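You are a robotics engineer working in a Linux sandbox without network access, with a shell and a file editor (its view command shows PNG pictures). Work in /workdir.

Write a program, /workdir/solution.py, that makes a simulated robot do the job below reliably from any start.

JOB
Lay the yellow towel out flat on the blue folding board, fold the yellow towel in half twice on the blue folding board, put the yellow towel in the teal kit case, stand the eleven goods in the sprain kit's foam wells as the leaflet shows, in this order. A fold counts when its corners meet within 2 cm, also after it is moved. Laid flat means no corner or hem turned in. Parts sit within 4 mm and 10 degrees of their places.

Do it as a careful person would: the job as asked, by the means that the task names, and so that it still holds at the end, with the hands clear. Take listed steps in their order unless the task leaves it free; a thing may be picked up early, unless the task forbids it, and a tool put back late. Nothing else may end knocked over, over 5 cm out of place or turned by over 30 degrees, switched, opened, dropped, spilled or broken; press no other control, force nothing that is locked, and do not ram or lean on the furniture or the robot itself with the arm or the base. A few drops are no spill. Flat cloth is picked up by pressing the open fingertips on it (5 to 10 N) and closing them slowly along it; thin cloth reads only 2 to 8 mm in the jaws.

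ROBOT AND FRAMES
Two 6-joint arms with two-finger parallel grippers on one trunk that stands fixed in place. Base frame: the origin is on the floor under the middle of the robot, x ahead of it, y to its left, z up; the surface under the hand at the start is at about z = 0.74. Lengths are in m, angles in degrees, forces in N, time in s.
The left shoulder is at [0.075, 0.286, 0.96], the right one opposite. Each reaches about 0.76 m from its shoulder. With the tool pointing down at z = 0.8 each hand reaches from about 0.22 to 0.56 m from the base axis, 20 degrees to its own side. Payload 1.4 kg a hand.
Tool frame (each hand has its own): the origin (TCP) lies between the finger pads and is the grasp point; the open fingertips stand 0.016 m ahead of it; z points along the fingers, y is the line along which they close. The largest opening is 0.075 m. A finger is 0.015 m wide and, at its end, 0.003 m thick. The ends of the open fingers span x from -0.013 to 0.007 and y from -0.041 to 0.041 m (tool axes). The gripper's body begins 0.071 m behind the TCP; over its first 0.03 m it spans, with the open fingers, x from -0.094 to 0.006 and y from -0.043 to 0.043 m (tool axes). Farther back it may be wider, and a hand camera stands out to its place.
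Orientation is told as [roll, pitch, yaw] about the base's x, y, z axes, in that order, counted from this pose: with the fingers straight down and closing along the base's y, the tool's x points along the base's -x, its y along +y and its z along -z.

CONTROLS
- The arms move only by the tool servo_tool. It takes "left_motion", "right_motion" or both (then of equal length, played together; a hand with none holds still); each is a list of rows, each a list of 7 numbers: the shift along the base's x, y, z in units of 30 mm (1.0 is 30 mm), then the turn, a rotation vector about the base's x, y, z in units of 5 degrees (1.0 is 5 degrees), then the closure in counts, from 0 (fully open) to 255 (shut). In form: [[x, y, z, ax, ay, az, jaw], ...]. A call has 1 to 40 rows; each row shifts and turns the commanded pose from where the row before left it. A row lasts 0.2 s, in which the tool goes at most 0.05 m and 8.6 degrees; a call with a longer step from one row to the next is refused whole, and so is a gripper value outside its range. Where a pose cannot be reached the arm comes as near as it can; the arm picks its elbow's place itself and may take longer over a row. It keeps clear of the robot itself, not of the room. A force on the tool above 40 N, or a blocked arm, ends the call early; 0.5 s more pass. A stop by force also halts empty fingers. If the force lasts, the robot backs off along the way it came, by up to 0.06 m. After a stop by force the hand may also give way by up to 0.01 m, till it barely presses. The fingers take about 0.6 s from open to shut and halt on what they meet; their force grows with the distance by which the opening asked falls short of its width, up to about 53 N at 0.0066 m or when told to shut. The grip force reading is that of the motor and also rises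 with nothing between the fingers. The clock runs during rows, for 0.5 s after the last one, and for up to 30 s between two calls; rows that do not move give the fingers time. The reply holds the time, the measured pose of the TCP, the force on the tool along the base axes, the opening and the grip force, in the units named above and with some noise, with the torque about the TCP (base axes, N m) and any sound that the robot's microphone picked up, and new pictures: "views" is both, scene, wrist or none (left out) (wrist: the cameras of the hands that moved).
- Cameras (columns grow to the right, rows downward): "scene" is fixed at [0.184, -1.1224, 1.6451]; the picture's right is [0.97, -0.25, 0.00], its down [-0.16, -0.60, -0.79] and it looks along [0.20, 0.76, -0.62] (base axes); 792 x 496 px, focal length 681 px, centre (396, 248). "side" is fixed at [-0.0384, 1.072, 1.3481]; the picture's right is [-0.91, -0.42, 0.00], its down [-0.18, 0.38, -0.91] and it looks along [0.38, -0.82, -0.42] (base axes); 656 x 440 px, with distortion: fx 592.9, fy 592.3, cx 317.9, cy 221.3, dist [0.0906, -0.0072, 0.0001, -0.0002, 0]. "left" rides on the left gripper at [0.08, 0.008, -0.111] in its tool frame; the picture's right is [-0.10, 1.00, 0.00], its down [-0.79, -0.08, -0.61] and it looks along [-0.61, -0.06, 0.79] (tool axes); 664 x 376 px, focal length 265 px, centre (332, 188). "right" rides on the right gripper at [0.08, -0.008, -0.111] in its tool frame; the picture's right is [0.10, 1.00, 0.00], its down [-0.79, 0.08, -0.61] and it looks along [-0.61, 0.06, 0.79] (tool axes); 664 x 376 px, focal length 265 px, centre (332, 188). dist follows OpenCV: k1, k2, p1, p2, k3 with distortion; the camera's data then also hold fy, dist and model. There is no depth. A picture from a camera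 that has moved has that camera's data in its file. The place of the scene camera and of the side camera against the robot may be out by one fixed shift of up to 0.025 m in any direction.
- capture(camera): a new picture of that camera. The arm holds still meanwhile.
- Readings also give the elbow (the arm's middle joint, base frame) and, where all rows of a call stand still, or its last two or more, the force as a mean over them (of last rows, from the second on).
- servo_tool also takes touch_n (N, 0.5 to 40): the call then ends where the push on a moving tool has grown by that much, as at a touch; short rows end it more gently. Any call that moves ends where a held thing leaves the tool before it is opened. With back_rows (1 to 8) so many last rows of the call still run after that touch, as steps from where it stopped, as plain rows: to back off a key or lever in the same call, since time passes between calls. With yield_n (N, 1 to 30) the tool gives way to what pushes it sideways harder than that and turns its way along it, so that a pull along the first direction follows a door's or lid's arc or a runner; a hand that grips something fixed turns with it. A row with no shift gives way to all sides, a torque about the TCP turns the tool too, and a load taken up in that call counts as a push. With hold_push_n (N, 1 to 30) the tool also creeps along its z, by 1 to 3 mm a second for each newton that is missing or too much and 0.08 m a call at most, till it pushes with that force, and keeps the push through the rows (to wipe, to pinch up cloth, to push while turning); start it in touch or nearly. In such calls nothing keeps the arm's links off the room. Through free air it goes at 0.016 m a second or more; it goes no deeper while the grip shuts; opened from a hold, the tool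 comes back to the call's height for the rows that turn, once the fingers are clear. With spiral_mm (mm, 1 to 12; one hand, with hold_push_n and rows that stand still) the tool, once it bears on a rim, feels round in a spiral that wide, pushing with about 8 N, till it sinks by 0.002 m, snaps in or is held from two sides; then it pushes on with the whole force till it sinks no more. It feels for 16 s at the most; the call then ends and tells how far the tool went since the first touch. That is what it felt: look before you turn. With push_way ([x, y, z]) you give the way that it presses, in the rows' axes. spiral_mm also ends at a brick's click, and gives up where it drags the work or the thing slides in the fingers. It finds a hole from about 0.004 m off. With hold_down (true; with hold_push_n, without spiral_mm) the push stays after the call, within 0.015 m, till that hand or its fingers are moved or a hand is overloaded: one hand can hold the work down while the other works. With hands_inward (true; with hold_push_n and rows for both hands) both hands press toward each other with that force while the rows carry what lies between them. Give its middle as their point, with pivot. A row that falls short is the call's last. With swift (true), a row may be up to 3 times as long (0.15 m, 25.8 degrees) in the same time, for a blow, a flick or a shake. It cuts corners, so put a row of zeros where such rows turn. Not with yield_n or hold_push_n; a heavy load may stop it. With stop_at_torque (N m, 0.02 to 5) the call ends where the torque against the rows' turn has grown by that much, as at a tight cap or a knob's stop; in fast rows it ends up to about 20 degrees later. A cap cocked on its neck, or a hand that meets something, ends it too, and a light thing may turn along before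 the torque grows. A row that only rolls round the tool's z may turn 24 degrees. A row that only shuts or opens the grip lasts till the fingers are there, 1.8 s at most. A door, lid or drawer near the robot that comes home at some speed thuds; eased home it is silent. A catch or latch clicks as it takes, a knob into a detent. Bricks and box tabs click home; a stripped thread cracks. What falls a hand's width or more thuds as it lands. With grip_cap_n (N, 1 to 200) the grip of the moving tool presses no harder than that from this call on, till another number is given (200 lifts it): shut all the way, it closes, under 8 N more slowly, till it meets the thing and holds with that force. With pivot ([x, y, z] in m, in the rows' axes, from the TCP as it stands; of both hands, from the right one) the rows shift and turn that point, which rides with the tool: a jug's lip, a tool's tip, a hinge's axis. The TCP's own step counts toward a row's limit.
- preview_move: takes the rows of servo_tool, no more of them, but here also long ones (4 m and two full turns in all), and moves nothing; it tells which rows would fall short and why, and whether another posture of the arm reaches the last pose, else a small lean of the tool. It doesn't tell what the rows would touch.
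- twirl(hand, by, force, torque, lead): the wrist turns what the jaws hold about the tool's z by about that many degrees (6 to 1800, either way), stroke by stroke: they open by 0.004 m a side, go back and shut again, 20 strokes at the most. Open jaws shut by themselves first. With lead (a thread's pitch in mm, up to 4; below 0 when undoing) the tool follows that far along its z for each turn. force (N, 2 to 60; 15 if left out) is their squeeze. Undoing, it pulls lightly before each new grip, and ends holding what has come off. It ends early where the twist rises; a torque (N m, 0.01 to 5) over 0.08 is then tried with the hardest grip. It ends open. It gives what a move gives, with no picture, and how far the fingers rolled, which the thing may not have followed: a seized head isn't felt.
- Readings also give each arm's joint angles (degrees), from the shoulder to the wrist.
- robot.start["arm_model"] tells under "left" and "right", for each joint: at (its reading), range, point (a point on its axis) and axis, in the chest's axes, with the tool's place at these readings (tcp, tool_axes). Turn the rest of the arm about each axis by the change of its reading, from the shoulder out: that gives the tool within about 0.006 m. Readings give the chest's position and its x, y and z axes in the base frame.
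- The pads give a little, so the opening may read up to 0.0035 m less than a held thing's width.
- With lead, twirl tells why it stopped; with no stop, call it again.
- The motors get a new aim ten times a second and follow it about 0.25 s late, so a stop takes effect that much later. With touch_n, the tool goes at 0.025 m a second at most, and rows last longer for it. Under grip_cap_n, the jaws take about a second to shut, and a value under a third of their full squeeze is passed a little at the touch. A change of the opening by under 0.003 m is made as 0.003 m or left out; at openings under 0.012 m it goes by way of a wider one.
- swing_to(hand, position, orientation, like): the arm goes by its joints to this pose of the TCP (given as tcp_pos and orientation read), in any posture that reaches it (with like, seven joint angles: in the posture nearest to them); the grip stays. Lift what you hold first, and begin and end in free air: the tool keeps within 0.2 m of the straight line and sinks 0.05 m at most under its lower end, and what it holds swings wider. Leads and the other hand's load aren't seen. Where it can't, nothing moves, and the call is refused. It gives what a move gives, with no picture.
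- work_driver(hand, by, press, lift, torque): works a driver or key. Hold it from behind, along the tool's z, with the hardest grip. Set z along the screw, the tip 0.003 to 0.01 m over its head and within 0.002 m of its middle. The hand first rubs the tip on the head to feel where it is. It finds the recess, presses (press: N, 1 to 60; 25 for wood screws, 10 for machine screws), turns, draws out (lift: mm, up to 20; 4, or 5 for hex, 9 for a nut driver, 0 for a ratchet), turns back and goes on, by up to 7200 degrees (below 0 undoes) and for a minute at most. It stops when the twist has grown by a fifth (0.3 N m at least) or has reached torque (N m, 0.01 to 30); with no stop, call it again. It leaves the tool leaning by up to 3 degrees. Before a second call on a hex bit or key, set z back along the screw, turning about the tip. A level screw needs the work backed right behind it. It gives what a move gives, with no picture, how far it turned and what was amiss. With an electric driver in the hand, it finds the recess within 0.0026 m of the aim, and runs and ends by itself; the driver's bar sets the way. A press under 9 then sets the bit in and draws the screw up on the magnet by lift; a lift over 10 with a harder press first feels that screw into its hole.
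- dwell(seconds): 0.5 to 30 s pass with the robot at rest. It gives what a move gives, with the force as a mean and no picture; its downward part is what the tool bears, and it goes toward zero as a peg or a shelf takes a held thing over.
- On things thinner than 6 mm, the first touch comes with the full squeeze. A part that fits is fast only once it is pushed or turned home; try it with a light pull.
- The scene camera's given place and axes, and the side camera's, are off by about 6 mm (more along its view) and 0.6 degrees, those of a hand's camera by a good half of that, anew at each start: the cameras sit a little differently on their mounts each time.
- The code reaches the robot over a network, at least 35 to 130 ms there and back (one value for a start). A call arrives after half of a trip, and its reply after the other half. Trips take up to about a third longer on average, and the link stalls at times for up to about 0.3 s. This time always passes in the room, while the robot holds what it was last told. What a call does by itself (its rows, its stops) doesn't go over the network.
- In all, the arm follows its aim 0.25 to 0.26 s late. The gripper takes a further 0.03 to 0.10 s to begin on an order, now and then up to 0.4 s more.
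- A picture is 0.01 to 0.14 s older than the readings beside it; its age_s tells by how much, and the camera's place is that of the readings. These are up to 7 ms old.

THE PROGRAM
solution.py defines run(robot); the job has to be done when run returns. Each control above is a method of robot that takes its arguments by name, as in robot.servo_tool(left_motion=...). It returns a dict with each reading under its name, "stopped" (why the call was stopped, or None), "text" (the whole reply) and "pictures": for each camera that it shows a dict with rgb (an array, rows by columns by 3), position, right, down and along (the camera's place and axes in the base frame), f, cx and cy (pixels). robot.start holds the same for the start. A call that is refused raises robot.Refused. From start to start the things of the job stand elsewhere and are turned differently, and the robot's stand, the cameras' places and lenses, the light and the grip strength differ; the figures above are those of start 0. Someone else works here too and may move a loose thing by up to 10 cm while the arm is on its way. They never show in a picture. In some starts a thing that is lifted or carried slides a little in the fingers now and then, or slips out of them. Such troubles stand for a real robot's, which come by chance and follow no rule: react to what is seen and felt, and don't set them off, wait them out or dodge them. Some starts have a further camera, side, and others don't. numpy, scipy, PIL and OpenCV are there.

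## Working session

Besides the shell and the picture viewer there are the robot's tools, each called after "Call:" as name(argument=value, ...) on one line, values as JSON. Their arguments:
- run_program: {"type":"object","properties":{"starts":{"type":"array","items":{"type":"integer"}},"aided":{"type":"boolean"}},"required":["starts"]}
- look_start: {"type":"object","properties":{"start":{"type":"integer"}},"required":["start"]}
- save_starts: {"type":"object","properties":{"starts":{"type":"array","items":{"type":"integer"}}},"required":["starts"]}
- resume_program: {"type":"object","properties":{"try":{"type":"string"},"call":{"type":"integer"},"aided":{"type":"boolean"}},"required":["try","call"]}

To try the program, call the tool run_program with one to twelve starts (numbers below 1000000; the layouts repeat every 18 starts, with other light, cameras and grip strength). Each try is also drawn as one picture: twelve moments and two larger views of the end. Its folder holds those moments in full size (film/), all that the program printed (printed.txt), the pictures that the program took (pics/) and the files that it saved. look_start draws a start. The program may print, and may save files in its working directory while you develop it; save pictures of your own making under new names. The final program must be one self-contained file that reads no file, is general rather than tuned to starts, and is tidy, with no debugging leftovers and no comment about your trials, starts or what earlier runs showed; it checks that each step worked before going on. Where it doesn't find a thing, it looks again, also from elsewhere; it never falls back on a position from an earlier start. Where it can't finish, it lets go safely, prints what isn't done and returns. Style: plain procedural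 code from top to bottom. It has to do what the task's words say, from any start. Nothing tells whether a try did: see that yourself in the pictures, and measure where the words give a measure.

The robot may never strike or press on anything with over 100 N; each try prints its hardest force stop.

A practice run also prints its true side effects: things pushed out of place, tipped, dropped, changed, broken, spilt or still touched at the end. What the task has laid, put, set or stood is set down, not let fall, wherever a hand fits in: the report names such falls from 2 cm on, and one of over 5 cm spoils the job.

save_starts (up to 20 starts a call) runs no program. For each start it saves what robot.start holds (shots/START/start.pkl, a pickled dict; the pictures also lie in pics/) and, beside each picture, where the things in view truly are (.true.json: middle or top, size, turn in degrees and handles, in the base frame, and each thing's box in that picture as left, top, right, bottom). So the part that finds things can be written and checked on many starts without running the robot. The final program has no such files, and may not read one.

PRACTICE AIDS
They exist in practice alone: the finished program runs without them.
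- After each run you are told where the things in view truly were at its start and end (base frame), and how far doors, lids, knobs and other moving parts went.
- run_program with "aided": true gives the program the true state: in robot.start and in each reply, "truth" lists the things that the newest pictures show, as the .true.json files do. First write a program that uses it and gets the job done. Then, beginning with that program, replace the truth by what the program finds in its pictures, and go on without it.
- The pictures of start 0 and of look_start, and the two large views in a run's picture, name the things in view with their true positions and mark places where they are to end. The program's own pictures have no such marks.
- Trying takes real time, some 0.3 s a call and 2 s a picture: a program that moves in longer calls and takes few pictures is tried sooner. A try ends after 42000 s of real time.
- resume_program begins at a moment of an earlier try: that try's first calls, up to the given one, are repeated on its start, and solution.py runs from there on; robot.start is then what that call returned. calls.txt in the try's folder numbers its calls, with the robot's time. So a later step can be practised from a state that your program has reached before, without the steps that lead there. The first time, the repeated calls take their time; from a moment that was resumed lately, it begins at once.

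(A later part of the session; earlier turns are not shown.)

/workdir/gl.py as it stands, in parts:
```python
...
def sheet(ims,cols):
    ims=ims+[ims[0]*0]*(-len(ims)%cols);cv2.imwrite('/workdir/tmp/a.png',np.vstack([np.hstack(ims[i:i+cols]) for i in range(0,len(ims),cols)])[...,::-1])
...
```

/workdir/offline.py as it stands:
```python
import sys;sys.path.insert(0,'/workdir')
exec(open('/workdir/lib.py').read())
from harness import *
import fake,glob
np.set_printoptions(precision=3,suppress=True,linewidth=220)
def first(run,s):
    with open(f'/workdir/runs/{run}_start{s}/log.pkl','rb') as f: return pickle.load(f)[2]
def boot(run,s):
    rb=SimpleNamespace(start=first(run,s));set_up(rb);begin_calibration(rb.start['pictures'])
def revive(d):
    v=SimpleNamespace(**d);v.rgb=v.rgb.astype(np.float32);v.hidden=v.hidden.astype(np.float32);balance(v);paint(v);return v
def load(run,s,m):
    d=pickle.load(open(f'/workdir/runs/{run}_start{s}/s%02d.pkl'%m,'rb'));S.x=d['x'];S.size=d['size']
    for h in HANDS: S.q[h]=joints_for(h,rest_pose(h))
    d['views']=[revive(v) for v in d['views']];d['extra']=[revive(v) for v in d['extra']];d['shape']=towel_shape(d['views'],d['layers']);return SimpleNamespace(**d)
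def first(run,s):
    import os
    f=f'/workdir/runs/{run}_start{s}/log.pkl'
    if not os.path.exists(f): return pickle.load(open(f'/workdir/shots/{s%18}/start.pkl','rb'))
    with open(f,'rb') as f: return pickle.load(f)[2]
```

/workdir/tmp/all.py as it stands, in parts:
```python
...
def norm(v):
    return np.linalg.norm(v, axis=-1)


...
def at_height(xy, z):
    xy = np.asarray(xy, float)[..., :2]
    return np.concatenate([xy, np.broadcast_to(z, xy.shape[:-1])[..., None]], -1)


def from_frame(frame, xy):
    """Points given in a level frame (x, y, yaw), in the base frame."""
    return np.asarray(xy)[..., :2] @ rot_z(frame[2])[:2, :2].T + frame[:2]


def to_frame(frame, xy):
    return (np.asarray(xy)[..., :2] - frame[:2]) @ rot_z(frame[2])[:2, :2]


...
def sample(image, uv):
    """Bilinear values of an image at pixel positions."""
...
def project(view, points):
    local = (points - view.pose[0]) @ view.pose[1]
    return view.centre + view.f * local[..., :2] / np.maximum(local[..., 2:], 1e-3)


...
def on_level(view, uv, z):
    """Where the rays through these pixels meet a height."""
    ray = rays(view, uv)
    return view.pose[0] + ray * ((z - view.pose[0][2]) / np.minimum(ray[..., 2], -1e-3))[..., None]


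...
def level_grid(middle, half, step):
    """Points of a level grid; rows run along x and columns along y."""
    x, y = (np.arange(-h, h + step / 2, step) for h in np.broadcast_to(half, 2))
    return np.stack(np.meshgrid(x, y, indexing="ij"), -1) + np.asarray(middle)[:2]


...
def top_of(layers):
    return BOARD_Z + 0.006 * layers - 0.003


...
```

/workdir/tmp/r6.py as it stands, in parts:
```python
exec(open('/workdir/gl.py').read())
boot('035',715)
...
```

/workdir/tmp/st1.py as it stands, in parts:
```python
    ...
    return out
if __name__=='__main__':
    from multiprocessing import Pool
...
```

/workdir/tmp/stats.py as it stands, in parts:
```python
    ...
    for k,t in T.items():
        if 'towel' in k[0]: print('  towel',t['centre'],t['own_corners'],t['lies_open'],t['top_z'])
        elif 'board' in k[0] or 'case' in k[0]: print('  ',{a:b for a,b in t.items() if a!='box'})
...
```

```bash
cd /workdir; cat tmp/flow2.py; sed -n 60,100p towdev.py; python3 tmp/flow2.py 040 2>&1 | cut -c1-900
```

```text
import sys,re,glob
run=sys.argv[1]
for d in sorted(glob.glob(f'/workdir/runs/{run}_start*'),key=lambda s:int(s.split('start')[-1])):
    out=[]
    for l in open(d+'/dev.txt'):
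        m=re.match(r'\[(\w+) m(\d+) c\d+ t(\d+) r(\d+) sp([\d.]+)/(\S+) v\d+\] ?(\[[^\]]*\])?',l)
        if m: out.append({'L1':'m%s:%s'%(m[2],m[5]),'tail':'t','apex':'a'}.get(m[1],'%s.%s@%s[%s]'%(m[1],m[2],m[4],(m[7] or '[]')[1:-1].split()[m[1]!='L2'] if m[7] else '')))
        elif l.startswith('MISSED'): out.append('!'+'_'.join(l.split()[2:5]))
        elif l.startswith('gap'): out.append('g'+l.split()[1][:-2])
        elif l.startswith('stage') and 'False' in l: out.append('X'+l.split()[1])
        elif l.startswith('FORCED'): out.append('FORCED')
        elif l.startswith('FOLDEDPICK'): out.append('\n     P'+l.split()[1][3:])
        elif l.startswith('DEVERR'): out.append('ERR')
        elif l.startswith('held') and out and 'P' in out[-1]: out.append('w'+l.split()[2])
    print(d.split('start')[-1],' '.join(out))
@wrapper('corner_in')
def _(old,view,corner,layers=1,within=.03):
    r=old(view,corner,layers,within)
    with safe():
        if DEV.flip: DEV.mid.append((view.camera[0],r and (r.point*1000).round().tolist(),CT()))
    return r
@wrapper('top_corner')
def _(old,view,corner,layers):
    r=old(view,corner,layers)
    with safe():
        DEV.n+=1;pickle.dump(dict(view=slim(view),T=true_towel(),x=S.x,point=corner.point,axis=corner.axis,layers=layers,top=r),open('h%02d.pkl'%DEV.n,'wb'))
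        C=corners_true();C=C[np.argsort(norm(C[:,:2]-corner.point))[:layers]];C=to_frame(np.r_[corner.point,corner.axis],C[np.argsort(C[:,2])])
        P('top h%d'%DEV.n,None if r is None else (r*1000).round(),'true %d'%(norm(C[:,None]-C).max()*1000),(C*1000).round().astype(int).tolist())
    return r
@wrapper('corner_gap')
def _(old,shape,index,layers):
    r=old(shape,index,layers);P('gap %.1f'%(r*1000));return r
@wrapper('has_reached')
def _(old,stage,shape):
    r=old(stage,shape)
    with safe():
        if stage>0: P('stage',stage,bool(r))
    if stage==3 and r and DEV.__dict__.get('force',0)>0: DEV.force-=1;P('FORCED');return False
    return r
@wrapper('look')
def _(old,camera):
    DEV.view=old(camera);return DEV.view
112 m1:0.43 t m3:0.38 m4:0.38 t !hangs_too_short) m6:0.30 t a m9:0.96 L2.10@14[12] g9 g11 L4.11@16[24] g19 X2 X1 t a m14:0.42 t a m17:0.83 m18:0.99 L2.19@36[24] g8 g15 L4.20@37[22] X2 X1 t a m23:0.85 m24:0.94 m25:0.99 L2.26@50[20] g10 g13 L4.27@53[19] g15 bay.28@57[13] g12
113 m1:0.32 t !hangs_too_short) m3:0.41 t a m6:0.79 m7:0.98 L2.8@12[15] g11 g13 L4.9@13[21] g20 X2 X1 !closed_on_nothing) m10:0.26 t !hangs_too_short) m12:0.36 t a m15:0.87 m16:0.88 m17:0.97 L2.18@29[10] g7 g5 L4.19@31[25] g21 X2 X1 t a m22:0.97 m23:0.89 m24:0.84 m25:0.91 t a m28:0.54 t !hangs_too_short) m30:0.26 t a m33:0.82 m34:0.82 !is_not_where m35:0.82 m36:0.81 t a m39:0.73 m40:0.71 m41:0.99 L2.42@94[18] g11 g10 L4.43@97[17] g11 bay.44@101[18] g16
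114 m1:0.37 t a m4:0.54 t !hangs_too_short) m6:0.34 t a m9:0.92 m10:1.00 L2.11@16[19] g6 g11 L4.12@18[28] X2 X1 t a m15:0.96 L2.16@27[7] g10 g8 L4.17@29[45] g7 bay.18@31[48] g5
115 m1:0.38 !closed_on_nothing) m2:0.40 t a m5:0.85 m6:0.98 L2.7@12[16] g10 g12 L4.8@13[19] g14 bay.9@15[23] g21 X3 X2 t a m12:0.51 t a m15:0.90 m16:0.89 m17:0.84 m18:0.90 t !hangs_too_short) m20:0.45 t a m23:0.56 t a m26:0.86 m27:0.97 m28:0.98 m29:0.99 L2.30@63[25] X1 t a m33:0.93 m34:0.98 m35:0.99 m36:0.89 t a m39:0.68 t m41:0.36 t a m44:0.89 m45:0.89 m46:0.85 m47:0.97 m48:0.99 m49:1.00 t !hangs_too_short)
116 m1:0.33 t !hangs_too_short) m3:0.37 t a m6:0.79 m7:0.93 m8:0.98 L2.9@14[11] g4 g9 L4.10@16[16] g15 bay.11@18[27] g21 X3 X2 t a m14:0.97 L2.15@29[13] g10 g10 L4.16@31[16] g17 bay.17@33[46] g50 X3 X2 t a m20:0.98 L2.21@41[17] g9 g9 L4.22@43[24] g20 X2 X1 t a m25:0.96 m26:0.99 L2.27@57[26] g12 g24 X1 t a m30:0.99 m31:0.99 L2.32@75[11] g8 g11 L4.33@77[18] g12 bay.34@80[15] g12
117 m1:0.32 t a m4:0.56 !closed_on_nothing) m5:0.56 m6:0.28 t !hangs_too_short) m8:0.31 t !is_not_where m10:0.44 t a m13:0.60 m14:0.98 L2.15@24[14] g7 g10 L4.16@26[14] g14 bay.17@28[16] g11
118 m1:0.37 t a m4:0.98 L2.5@8[11] g10 g9 L4.6@9[14] g12 bay.7@11[14] g14
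119 m1:0.39 t a m4:0.99 L2.5@9[11] g13 g10 L4.6@11[16] g13 bay.7@13[13] g12
120 m1:0.33 t m3:0.46 t a !is_out_of m6:0.29 t a m9:0.95 m10:0.98 L2.11@16[12] g10 g14 L4.12@17[13] g13 bay.13@19[11] g11
121 m1:0.35 t !hangs_too_short) m3:0.53 t a m6:0.72 m7:0.97 m8:0.94 m9:0.95 m10:0.90 t a m13:0.99 L2.14@23[20] g12 g9 L4.15@26[19] X2 X1 t !hangs_too_short) m17:0.48 !closed_on_nothing) m18:0.48 t !hangs_too_short) m20:0.40 t a m23:0.32 t a m26:1.00 L2.27@48[22] g10 g11 L4.28@51[27] g14 bay.29@55[20] g9
122 m1:0.45 t !hangs_too_short) m3:0.32 t a m6:0.72 m7:0.80 m8:0.75 m9:0.77 t a m12:0.85 m13:0.99 L2.14@25[11] g6 g9 L4.15@27[22] g16 bay.16@29[17] g13
123 m1:0.35 t a m4:0.93 m5:0.98 L2.6@9[24] g7 g12 !did_not_take L2.7@10[22] X2 g1 g4 L4.8@12[30] X2 X1 t a m11:0.97 L2.12@19[16] g12 g14 L4.13@21[14] g9 bay.14@24[17] g8
```

```bash
cd /workdir; python3 tmp/flow2.py 028 2>&1 | cut -c1-700; for s in $(seq 100 111); do tail -1 runs/031_start$s/calls.txt; done | tr '\n' ';'; echo; grep -a -n "m15\b" -A32 runs/040_start114/dev.txt | cut -c1-420 | head -60
```

```text
65 m1:0.38 t a m4:0.98 L2.5@20[19] g7 g18 L4.6@25[15] g20 X2 X1 t a m9:0.93 m10:0.99 L2.11@64[12] g9 g11 L4.12@74[14] g15 bay.13@82[24] g22 X3 X2 t a m16:0.88 m17:0.99 L2.18@118[15] g10 g15 L4.19@124[13] g15 bay.20@129[17] g17
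66 m1:0.33 t !hangs_too_short) m3:0.47 t a m6:0.78 m7:0.99 L2.8@35[10] g9 g7 L4.9@39[16] g14 bay.10@45[15] g13
67 m1:0.35 t !is_not_where m3:0.53 t a m6:0.79 m7:0.99 L2.8@35[11] g7 g13 L4.9@40[17] g20 X2 X1 !closed_on_nothing) m10:0.29 t !hangs_too_short) m12:0.28 t a m15:0.98 L2.16@91[17] g12 g17 !did_not_take L2.17@95[15] X2 g2 g6 L4.18@102[19] g27 X2 X1 t a m21:0.75
68 m1:0.45 t a m4:0.43 t a m7:0.93 m8:1.00 L2.9@44[13] g7 g12 L4.10@48[19] g16 bay.11@54[16] g15
69 m1:0.34 t a m4:0.92 m5:0.99 L2.6@23[9] g7 g16 L4.7@28[24] g19 X2 X1 t a m10:0.95 !is_out_of m11:0.97 m12:0.99 m13:0.99 L2.14@69[19] g11 g11 L4.15@77[28] X2 X1 t a m18:0.97 m19:0.99 L2.20@114[20] g13 g13 L4.21@120[13] g9 bay.22@125[12] g10
70 m1:0.40 t a m4:0.68 m5:0.97 m6:1.00 L2.7@32[11] g7 g9 L4.8@37[16] g16 bay.9@42[14] g11
71 m1:0.37 t !hangs_too_short) m3:0.39 t a m6:0.79 m7:0.74 m8:0.99 L2.9@38[11] g12 g17 L4.10@43[18] g16 bay.11@48[18] g14
72 m1:0.34 t a m4:0.74 m5:0.82 m6:1.00 L2.7@29[11] g5 g7 L4.8@35[15] g10 bay.9@40[12] g9
73 m1:0.35 t a m4:0.88 m5:0.99 L2.6@26[11] g7 g9 L4.7@32[22] g10 bay.8@37[16] g13
74 m1:0.33 t a m4:0.96 L2.5@20[13] g15 g16 L4.6@25[23] g22 X2 X1 t !hangs_too_short) m8:0.31 t m10:0.59 t m12:0.53 t a m15:0.98 L2.16@95[9] g9 g10 L4.17@101[17] g15 bay.18@109[16] g15
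75 m1:0.42 t a m4:0.96 m5:1.00 m6:0.99 L2.7@33[16] g9 g13 L4.8@38[14] g8 bay.9@45[14] g14
76 m1:0.43 t a m4:0.51 t !hangs_too_short) m6:0.30 t a m9:0.94 m10:0.89 m11:0.87 m12:0.99 L2.13@62[8] g7 g6 L4.14@75[17] g14 bay.15@85[19] g13
319 664.3 s servo_tool;717 1673.4 s servo_tool;481 1035.9 s servo_tool;306 751.0 s servo_tool;307 621.2 s servo_tool;348 763.1 s servo_tool;339 722.5 s servo_tool;864 2037.3 s servo_tool;571 1266.4 s servo_tool;379 884.6 s servo_tool;400 887.1 s servo_tool;453 1006.7 s servo_tool;
99:[L1 m15 c223 t510 r25 sp0.96/0.98 v11]
100-snapshot 223
101-before [[590, 404, 3], [585, 122, 14], [323, 122, 15], [315, 413, 10]]
102-close r 3.6 t15 s0,3 z1 l 6.5 t9 s-5,1 z1
103-after [[586, 410, 3], [585, 122, 14], [345, 123, 26], [337, 404, 56]]
104-held r 3.6 d[ 24 234] l 2.5 d[ 23 247]
105-flip 1 [('r', array([323., 127.]), array([31., 13.]), array([592., 119.])), ('l', array([319., 416.]), array([ 27., -18.]), array([592., 405.]))]
106-end [('r', array([549., 150., 764.]), array([588., 119.])), ('l', array([564., 403., 762.]), array([590., 409.]))] [[595, 410, 3], [584, 121, 13], [540, 134, 13], [558, 413, 34]]
107-mid [('r', [587.0, 146.0], [[586, 410, 3], [585, 122, 14], [444, 128, 101], [450, 409, 119]]), ('l', [589.0, 410.0], [[586, 410, 3], [585, 122, 14], [445, 128, 101], [450, 408, 119]])]
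108-
109-[L2 m16 c246 t559 r27 sp0.49/0.52 v11] [  7 297] [[595, 410, 3], [585, 119, 10], [586, 124, 13], [592, 416, 8]] [0.303 0.139]
110-snapshot 246
111-top h3 [ 1. -2.] true 6 [[2, -8], [-1, -2]]
112-gap 10.0
113-top h4 [-5.  1.] true 5 [[0, -3], [-5, -2]]
114-gap 8.1
115-stage 1 True
116-before [[595, 410, 3], [585, 119, 10], [586, 124, 13], [592, 416, 8]]
117-close l 8.6 t18 s-13,-2 z4
118-after [[595, 401, 3], [579, 132, 36], [578, 134, 41], [592, 408, 8]]
119-held l 6.8 d[49 49]
120-flip 2 [('l', array([590., 119.]), array([-54.,  48.]), array([592., 419.]))]
121-end [('l', array([543., 358., 772.]), array([593., 411.]))] [[595, 400, 3], [588, 355, 39], [586, 356, 44], [592, 407, 8]]
122-mid [('l', [593.0, 411.0], [[595, 401, 3], [580, 260, 114], [578, 262, 119], [592, 408, 8]]), ('l', [593.0, 410.0], [[595, 401, 3], [588, 349, 51], [587, 351, 55], [592, 408, 8]])]
123-
124-[L4 m17 c271 t600 r29 sp0.26/0.28 v11] [ 8 45] [[595, 400, 3], [602, 368, 13], [586, 410, 22], [592, 407, 8]] [0.163 0.146]
125-snapshot 271
126-top h5 [-1. -1.] true 44 [[7, -10], [4, -3], [14, -42], [-2, 0]]
127-gap 7.4
128-stage 2 True
129-before [[595, 400, 3], [602, 368, 13], [586, 410, 22], [592, 407, 8]]
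130-close l 11.2 t13 s-12,0 z7
131-after [[594, 400, 3], [603, 367, 13], [585, 409, 21], [591, 407, 8]]
```

```bash
cd /workdir; cat > tmp/t1.py <<'E'
exec(open('/workdir/gl.py').read())
def hcrop(run,s,n,size=330):
    d=SimpleNamespace(**pickle.load(open(f'/workdir/runs/{run}_start{s}/h%02d.pkl'%n,'rb')));v=SimpleNamespace(**d.view);v.rgb=v.rgb.astype(np.float32)
    g=level_grid((-.045,-.045),.065,.13/size);fr=np.r_[d.point,d.axis]
    im=np.ascontiguousarray(sample(v.rgb,project(v,at_height(from_frame(fr,g),top_of(d.layers)))).astype(np.uint8))
    px=lambda p:tuple(np.round((np.asarray(p)-g[0,0])[::-1]/(.13/size)).astype(int).tolist())
    C=np.array(d.T['own_corners']);C=C[np.argsort(norm(C[:,:2]-d.point))[:d.layers]];C=C[np.argsort(C[:,2])]
    for k,c in enumerate(C): p=px(to_frame(fr,on_level(v,project(v,c),top_of(d.layers))));cv2.circle(im,p,3,(255,0,0));cv2.putText(im,str(k),(p[0]+3,p[1]-3),0,.35,(255,0,0))
    if d.top is not None: cv2.drawMarker(im,px(d.top),(0,255,255),0,9)
    cv2.putText(im,'%s h%d gap %d'%(s,n,norm((C[:,None]-C)[...,:2]).max()*1000),(3,12),0,.42,(255,0,0));return im,d,v
if __name__=='__main__':
    ims=[]
    for a in sys.argv[1:]:
        run,s,n=a.split(':');ims.append(hcrop(run,s,int(n))[0])
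    sheet(ims,4)
E
grep -a "^top" runs/040_start114/dev.txt runs/040_start121/dev.txt runs/040_start116/dev.txt| cut -c10-150; python3 tmp/t1.py 040:114:5 040:114:6 040:121:5 040:121:6 040:116:4 040:116:7 040:116:8 040:116:11
```

```text
start114/dev.txt:top h1 [0. 0.] true 8 [[-7, -7], [-3, 1]]
start114/dev.txt:top h2 [-8.  1.] true 19 [[2, -21], [-9, -4]]
start114/dev.txt:top h3 [ 1. -2.] true 6 [[2, -8], [-1, -2]]
start114/dev.txt:top h4 [-5.  1.] true 5 [[0, -3], [-5, -2]]
start114/dev.txt:top h5 [-1. -1.] true 44 [[7, -10], [4, -3], [14, -42], [-2, 0]]
start114/dev.txt:top h6 [-5. -1.] true 48 [[3, -10], [1, -4], [16, -44], [-6, -1]]
start121/dev.txt:top h1 [-3. -8.] true 19 [[0, -16], [-13, -1]]
start121/dev.txt:top h2 [-9.  2.] true 13 [[3, -5], [-11, -4]]
start121/dev.txt:top h3 [ 1. -1.] true 21 [[-15, -20], [-11, 1]]
start121/dev.txt:top h4 [-5.  1.] true 10 [[4, -9], [-6, -4]]
start121/dev.txt:top h5 [ -7. -13.] true 27 [[-15, -29], [-7, -6], [-7, -3], [-11, -15]]
start121/dev.txt:top h6 [ 0. -9.] true 20 [[-11, -10], [-2, 6], [-3, 9], [-6, -4]]
start116/dev.txt:top h1 [-2. -1.] true 6 [[-5, 0], [1, 1]]
start116/dev.txt:top h2 [-9.  1.] true 10 [[1, 2], [-9, -1]]
start116/dev.txt:top h3 [ -1. -15.] true 16 [[-6, -1], [1, -1], [1, -1], [1, -15]]
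start116/dev.txt:top h4 [  1. -21.] true 26 [[-14, 2], [-1, -7], [-1, -6], [0, -21]]
start116/dev.txt:top h5 [-2. -1.] true 8 [[-7, -6], [0, 0]]
start116/dev.txt:top h6 [-10.  -3.] true 13 [[-1, -11], [-11, -2]]
start116/dev.txt:top h7 [ -9. -15.] true 15 [[-6, -8], [2, -3], [-2, -1], [-7, -16]]
start116/dev.txt:top h8 [  8. -50.] true 45 [[12, -32], [2, -4], [14, -36], [8, -49]]
start116/dev.txt:top h9 [-4. -1.] true 7 [[0, -9], [-4, -3]]
start116/dev.txt:top h10 [-9.  2.] true 17 [[5, -7], [-11, -1]]
start116/dev.txt:top h11 [  0. -20.] true 23 [[-1, -1], [-5, 6], [-6, 1], [3, -16]]
start116/dev.txt:top h12 [-1. -1.] true 7 [[-12, -6], [-7, -2]]
start116/dev.txt:top h13 [-9.  0.] true 25 [[3, -23], [-10, -2]]
start116/dev.txt:top h14 [-5.  0.] true 7 [[3, -6], [-2, 0]]
start116/dev.txt:top h15 [-11.   0.] true 11 [[2, -1], [-9, -4]]
start116/dev.txt:top h16 [ -1. -12.] true 18 [[-2, -4], [-6, 1], [-3, 0], [-2, -17]]
start116/dev.txt:top h17 [  0. -12.] true 14 [[-2, -3], [-5, 0], [0, 0], [0, -14]]
```

View /workdir/tmp/a.png

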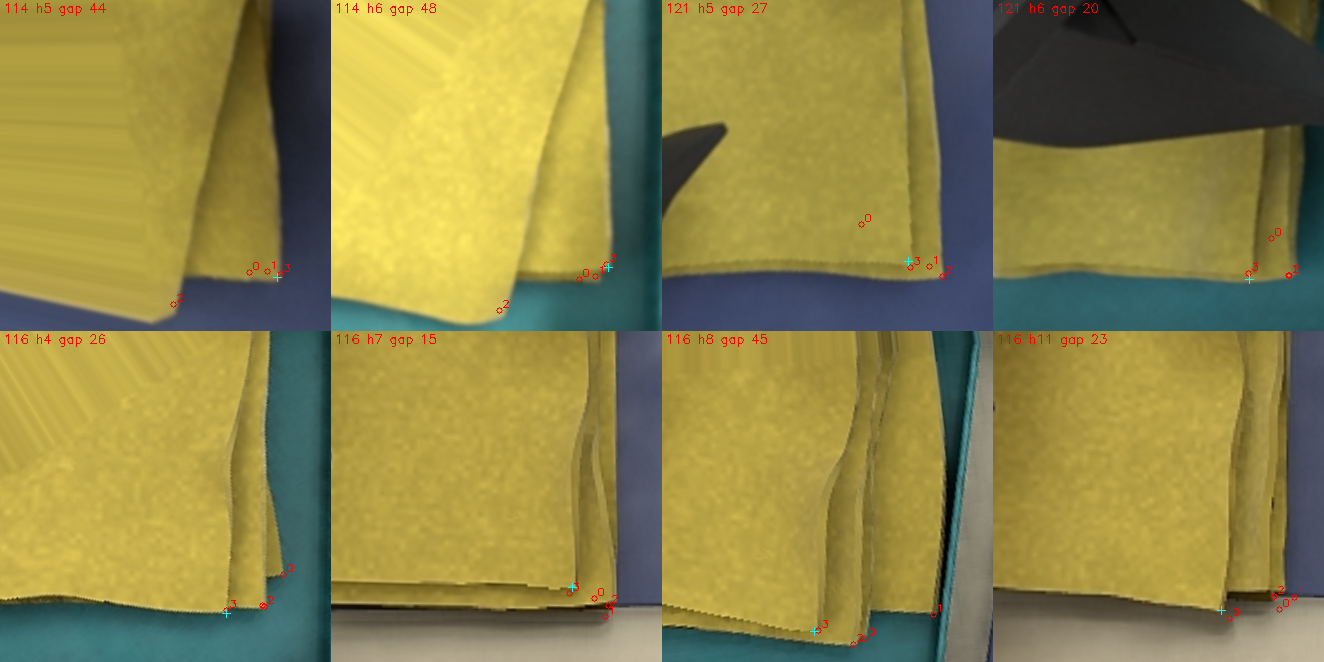

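```bash
cd /workdir; ls; ls src; wc -l src/*.py
```

```text
__pycache__
brief.py
calls.py
carrydev.py
dev.py
dev_stub.py
devlib.py
exp27.py
exp29.py
exp32.py
exp34.py
exp35.py
fake.py
gl.py
gooddev.py
harness.py
joints.py
lib.py
maps.py
offline.py
pics
replay.py
runs
shots
solution.py
solution_031.py
src
start0
tb.py
tile.py
tmp
towdev.py
viz.py
a_core.py
b_sight.py
c_move.py
d_cloth_sight.py
e_towel.py
f_goods_sight.py
g_goods.py
h_run.py
   265 src/a_core.py
   461 src/b_sight.py
   364 src/c_move.py
   187 src/d_cloth_sight.py
   450 src/e_towel.py
   272 src/f_goods_sight.py
   495 src/g_goods.py
    39 src/h_run.py
  2533 total
```

```bash
cd /workdir; cat src/d_cloth_sight.py
```

```text
# -------------------------------------------------------------------------------------- seeing the towel

TOWEL_SIDES, MAP_STEP = np.array([0.278, 0.298]), 0.0015


def towel_shape(views, layers=1):
    """The towel's outline as points 2 mm apart, anticlockwise, and which of them were clearly seen."""
    grid = level_grid(S.x[BOARD] - [0, 0.1, 0], BOARD_HALF + [0.1, 0.2], MAP_STEP)
    towel, ground, sure = np.zeros((3,) + grid.shape[:2], bool)
    for view in views:
        free = np.zeros(grid.shape[:2], bool)
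        for z in (BOARD_Z, BOARD_Z + min(0.007 * layers - 0.0035, 0.02)):
            uv = project(view, at_height(grid, z))
            seen, yellow = in_sight(view, uv), sample(view.yellow, uv) > 0.45
            towel |= seen & yellow
            free |= seen & ~yellow & (sample(grow(view.blue | view.teal | view.pale, 2), uv) > 0.5)
        ground |= free
        sure |= free & (sight_error(view.pose[0], at_height(grid, BOARD_Z)) < 0.007)
    patches = ndimage.label(grow(grow(towel & ~ground, -2), 2))[0]
    sizes = np.bincount(patches.ravel(), minlength=2)[1:]
    if sizes.max() * MAP_STEP ** 2 < 0.02 * TOWEL_SIDES.prod():
        return None
    mask = ndimage.binary_fill_holes(towel & ~ground & grow(patches == sizes.argmax() + 1, 4))
    cells = max(cv2.findContours(mask.astype(np.uint8), cv2.RETR_EXTERNAL, cv2.CHAIN_APPROX_NONE)[0], key=len)[:, 0]
    line = ndimage.gaussian_filter1d(grid[cells[:, 1], cells[:, 0]], 1, axis=0, mode="wrap")
    run = np.r_[0, np.cumsum(norm(np.diff(line, axis=0)))]
    even = np.arange(0, run[-1], 0.002)
    clear = grow(sure, 3)[cells[:, 1], cells[:, 0]]
    return SimpleNamespace(outline=np.c_[np.interp(even, run, line[:, 0]), np.interp(even, run, line[:, 1])],
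                           clear=np.interp(even, run, clear) > 0.5,
                           spread=mask.sum() * MAP_STEP ** 2 / TOWEL_SIDES.prod(), views=views)


def cross(a, b):
    return a[..., 0] * b[..., 1] - a[..., 1] * b[..., 0]


def corner_at(shape, index):
    """The outline at an index as a corner: its point, its two hems, and whether it is a clean right angle."""
    tip, middles, hems, waves = shape.outline[index], [], [], []
    for side in (1, -1):
        points = np.take(shape.outline, index + side * np.arange(4, 21), 0, mode="wrap")
        middles.append(points.mean(0))
        hems.append(unit(points[9:].mean(0) - points[:8].mean(0)))
        waves.append(np.abs(cross(points - middles[-1], hems[-1])).max())
    meeting = middles[0] + hems[0] * cross(middles[1] - middles[0], hems[1]) / max(cross(*hems), 1e-3)
    sharp = norm(meeting - tip) < 0.008 and cross(*hems) > np.cos(20 * DEG)
    clean = sharp and max(waves) < 0.003 and np.take(shape.clear, index + np.arange(-12, 13), mode="wrap").all()
    return SimpleNamespace(point=meeting if sharp else tip, hems=hems, index=index, clean=clean)


def corners_of(shape):
    """Every clearly seen place where the outline bends sharply outward."""
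    ahead, behind = (np.roll(shape.outline, count, 0) - shape.outline for count in (-10, 10))
    bend = np.pi - (heading_of(behind) - heading_of(ahead)) % (2 * np.pi)
    peaks = (bend == ndimage.maximum_filter1d(bend, 21, mode="wrap")) & (bend > 35 * DEG) & shape.clear
    return [corner_at(shape, index) for index in np.flatnonzero(peaks)]


def outermost(shape, scores):
    """The corner of the outline that scores highest, clean ones being preferred."""
    best = np.where(shape.clear, scores, scores - 1).argmax()
    rivals = [c for c in corners_of(shape) if scores[c.index] > scores[best] - (0.025 if c.clean else 0.008)]
    return max(rivals, key=lambda c: scores[c.index] + 0.02 * c.clean, default=corner_at(shape, best))


def bulge(shape, a, b):
    """How far the outline strays from the straight line on its way from one corner to the next."""
    points = np.roll(shape.outline, -a.index, 0)[:(b.index - a.index) % len(shape.outline) + 1]
    return np.abs(cross(points - a.point, unit(b.point - a.point))).max()


def four_corners(shape):
    """The outline's near right, far right, far left and near left corners."""
    yaw = wrap(cv2.minAreaRect(shape.outline.astype(np.float32))[2] * DEG, np.pi / 2)
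    return [outermost(shape, shape.outline @ direction(yaw + turn * DEG)) for turn in (-135, -45, 45, 135)]


def sides_of(corners):
    points = np.array([corner.point for corner in corners])
    return norm(np.roll(points, -1, 0) - points)


def lies_flat(shape):
    corners = four_corners(shape)
    missing = min((np.tile(order, 2) - sides_of(corners) for order in (TOWEL_SIDES, TOWEL_SIDES[::-1])), key=norm)
    return (all(corner.clean for corner in corners) and missing.max() < 0.018 and shape.spread > 0.93
            and max(bulge(shape, corners[i - 1], corners[i]) for i in range(4)) < 0.012)


def long_way(shape):
    """The heading from the middle of the towel's right side to that of its left side."""
    corners = four_corners(shape)
    return heading_of(corners[2].point + corners[3].point - corners[0].point - corners[1].point)


def squared(shape, point, axis):
    """The corner near a point where the outermost hems of several layers would meet, given the heading of one."""
    frame = np.r_[point, axis]
    local = to_frame(frame, shape.outline[norm(shape.outline - point) < 0.025])
    return SimpleNamespace(point=from_frame(frame, local.max(0)), axis=axis)


def outer_corner(shape, index):
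    """One of the four corners of a folded towel, taken round all its layers."""
    return squared(shape, four_corners(shape)[index].point, long_way(shape) + (index + 1) * np.pi / 2)


def folded_as(shape, size, slack):
    """Whether the outline is a full rectangle that is about this deep and this long."""
    extent = np.ptp(to_frame(np.array([0, 0, long_way(shape) - np.pi / 2]), shape.outline), axis=0)
    return ((extent - size < slack).all() and (extent - size > -0.02).all()
            and shape.spread * TOWEL_SIDES.prod() > 0.8 * extent.prod())


def top_of(layers):
    return BOARD_Z + 0.006 * layers - 0.003


def rumpled(shape, layers):
    """Whether sharp shadows show well within a folded towel's outline."""
    frame = np.r_[shape.outline.mean(0), long_way(shape)]
    grid = from_frame(frame, level_grid((0, 0), np.ptp(to_frame(frame, shape.outline), axis=0) / 2 - 0.035, 0.002))
    for view in shape.views:
        uv = project(view, at_height(grid, top_of(layers)))
        light = cv2.GaussianBlur(np.log(sample(view.shade[..., :2].sum(2), uv)), (0, 0), 0.8)
        if ((np.hypot(*np.gradient(light)) > 0.05) & grow(in_sight(view, uv), -3)).sum() > 80:
            return True
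    return False


def top_corner(view, corner, layers):
    """Where the top layer's hems meet, in the frame of a folded towel's outer corner; None if they do not show."""
    grid = level_grid((-0.035, -0.035), 0.05, 0.001)
    uv = project(view, at_height(from_frame(np.r_[corner.point, corner.axis], grid), top_of(layers)))
    light = sample(view.shade[..., :2].sum(2), uv) * (sample(view.yellow, uv) > 0.5)
    light /= np.median(light[light > 0]) if light.any() else 1
    along, hems = np.arange(2, 35), np.zeros((2,) + light.shape, np.float32)
    for side in (0, 1):
        fall = np.clip(np.roll(light, 1, side) - np.roll(light, -1, side), -0.12, 0.12) * grow(in_sight(view, uv), -2)
        for slope in np.linspace(-0.3, 0.3, 9):
            line = np.zeros((71, 71), np.float32)
            line[35 + np.round(slope * along).astype(int), 35 - along] = 1 / len(along)
            hems[side] = np.maximum(hems[side], ndimage.correlate(fall, line.T if side else line, mode="constant"))
    meetings = grid[(hems.min(0) > 0.066) & (hems.sum(0) == ndimage.maximum_filter(hems.sum(0), 5))]
    return meetings[meetings.sum(1).argmin()] if len(meetings) else None


def survey_towel(hand, points, layers=1, wanted=None):
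    """Look at some points, then from elsewhere until the wanted part of the towel's outline is clear."""
    views, tried = [], []
    for _ in range(6):
        views.append(look_at(hand, at_height(points, BOARD_Z), BOARD_Z + 0.13, tried))
        shape = towel_shape(views, layers)
        if shape is None:
            points = patch(S.x[BOARD][:2] + [0, (0, -0.3, 0.15)[len(views) % 3]], 0.18)
            continue
        unclear = ~shape.clear & (wanted(shape.outline) if wanted else True)
        if unclear.sum() < 5:
            break
        points = np.vstack([shape.outline[unclear][::4] + 0.015 * direction(a * np.pi / 2) for a in range(4)])
    if shape is None:
        raise Stuck("the towel is not to be seen")
    return shape


def corner_in(view, corner, layers=1, within=0.03):
    """A corner as a picture shows it, or None where it shows none near its place."""
    shape = towel_shape([view], layers)
    found = [c for c in corners_of(shape) if norm(c.point - corner.point) < within] if shape else []
    seen = min(found, key=lambda c: norm(c.point - corner.point), default=None)
    return squared(shape, seen.point, corner.axis) if seen and layers > 1 else seen


def corner_gap(shape, index, layers):
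    """How far apart a close look shows the layers at a corner; the lowest counts where it was seen before the fold."""
    corner, tried = outer_corner(shape, index), []
    for _ in range(3):
        view = look_at("left", at_height(patch(corner.point, 0.04), top_of(layers)), BOARD_Z + 0.085, tried)
        corner = corner_in(view, corner, layers) or corner
        top = top_corner(view, corner, layers)
        if top is not None:
            lowest = to_frame(np.r_[corner.point, corner.axis], S.covered[index]) if index in S.covered else top
            return max(norm(top), norm(lowest), norm(lowest - top) - 0.004)
    return np.inf
```

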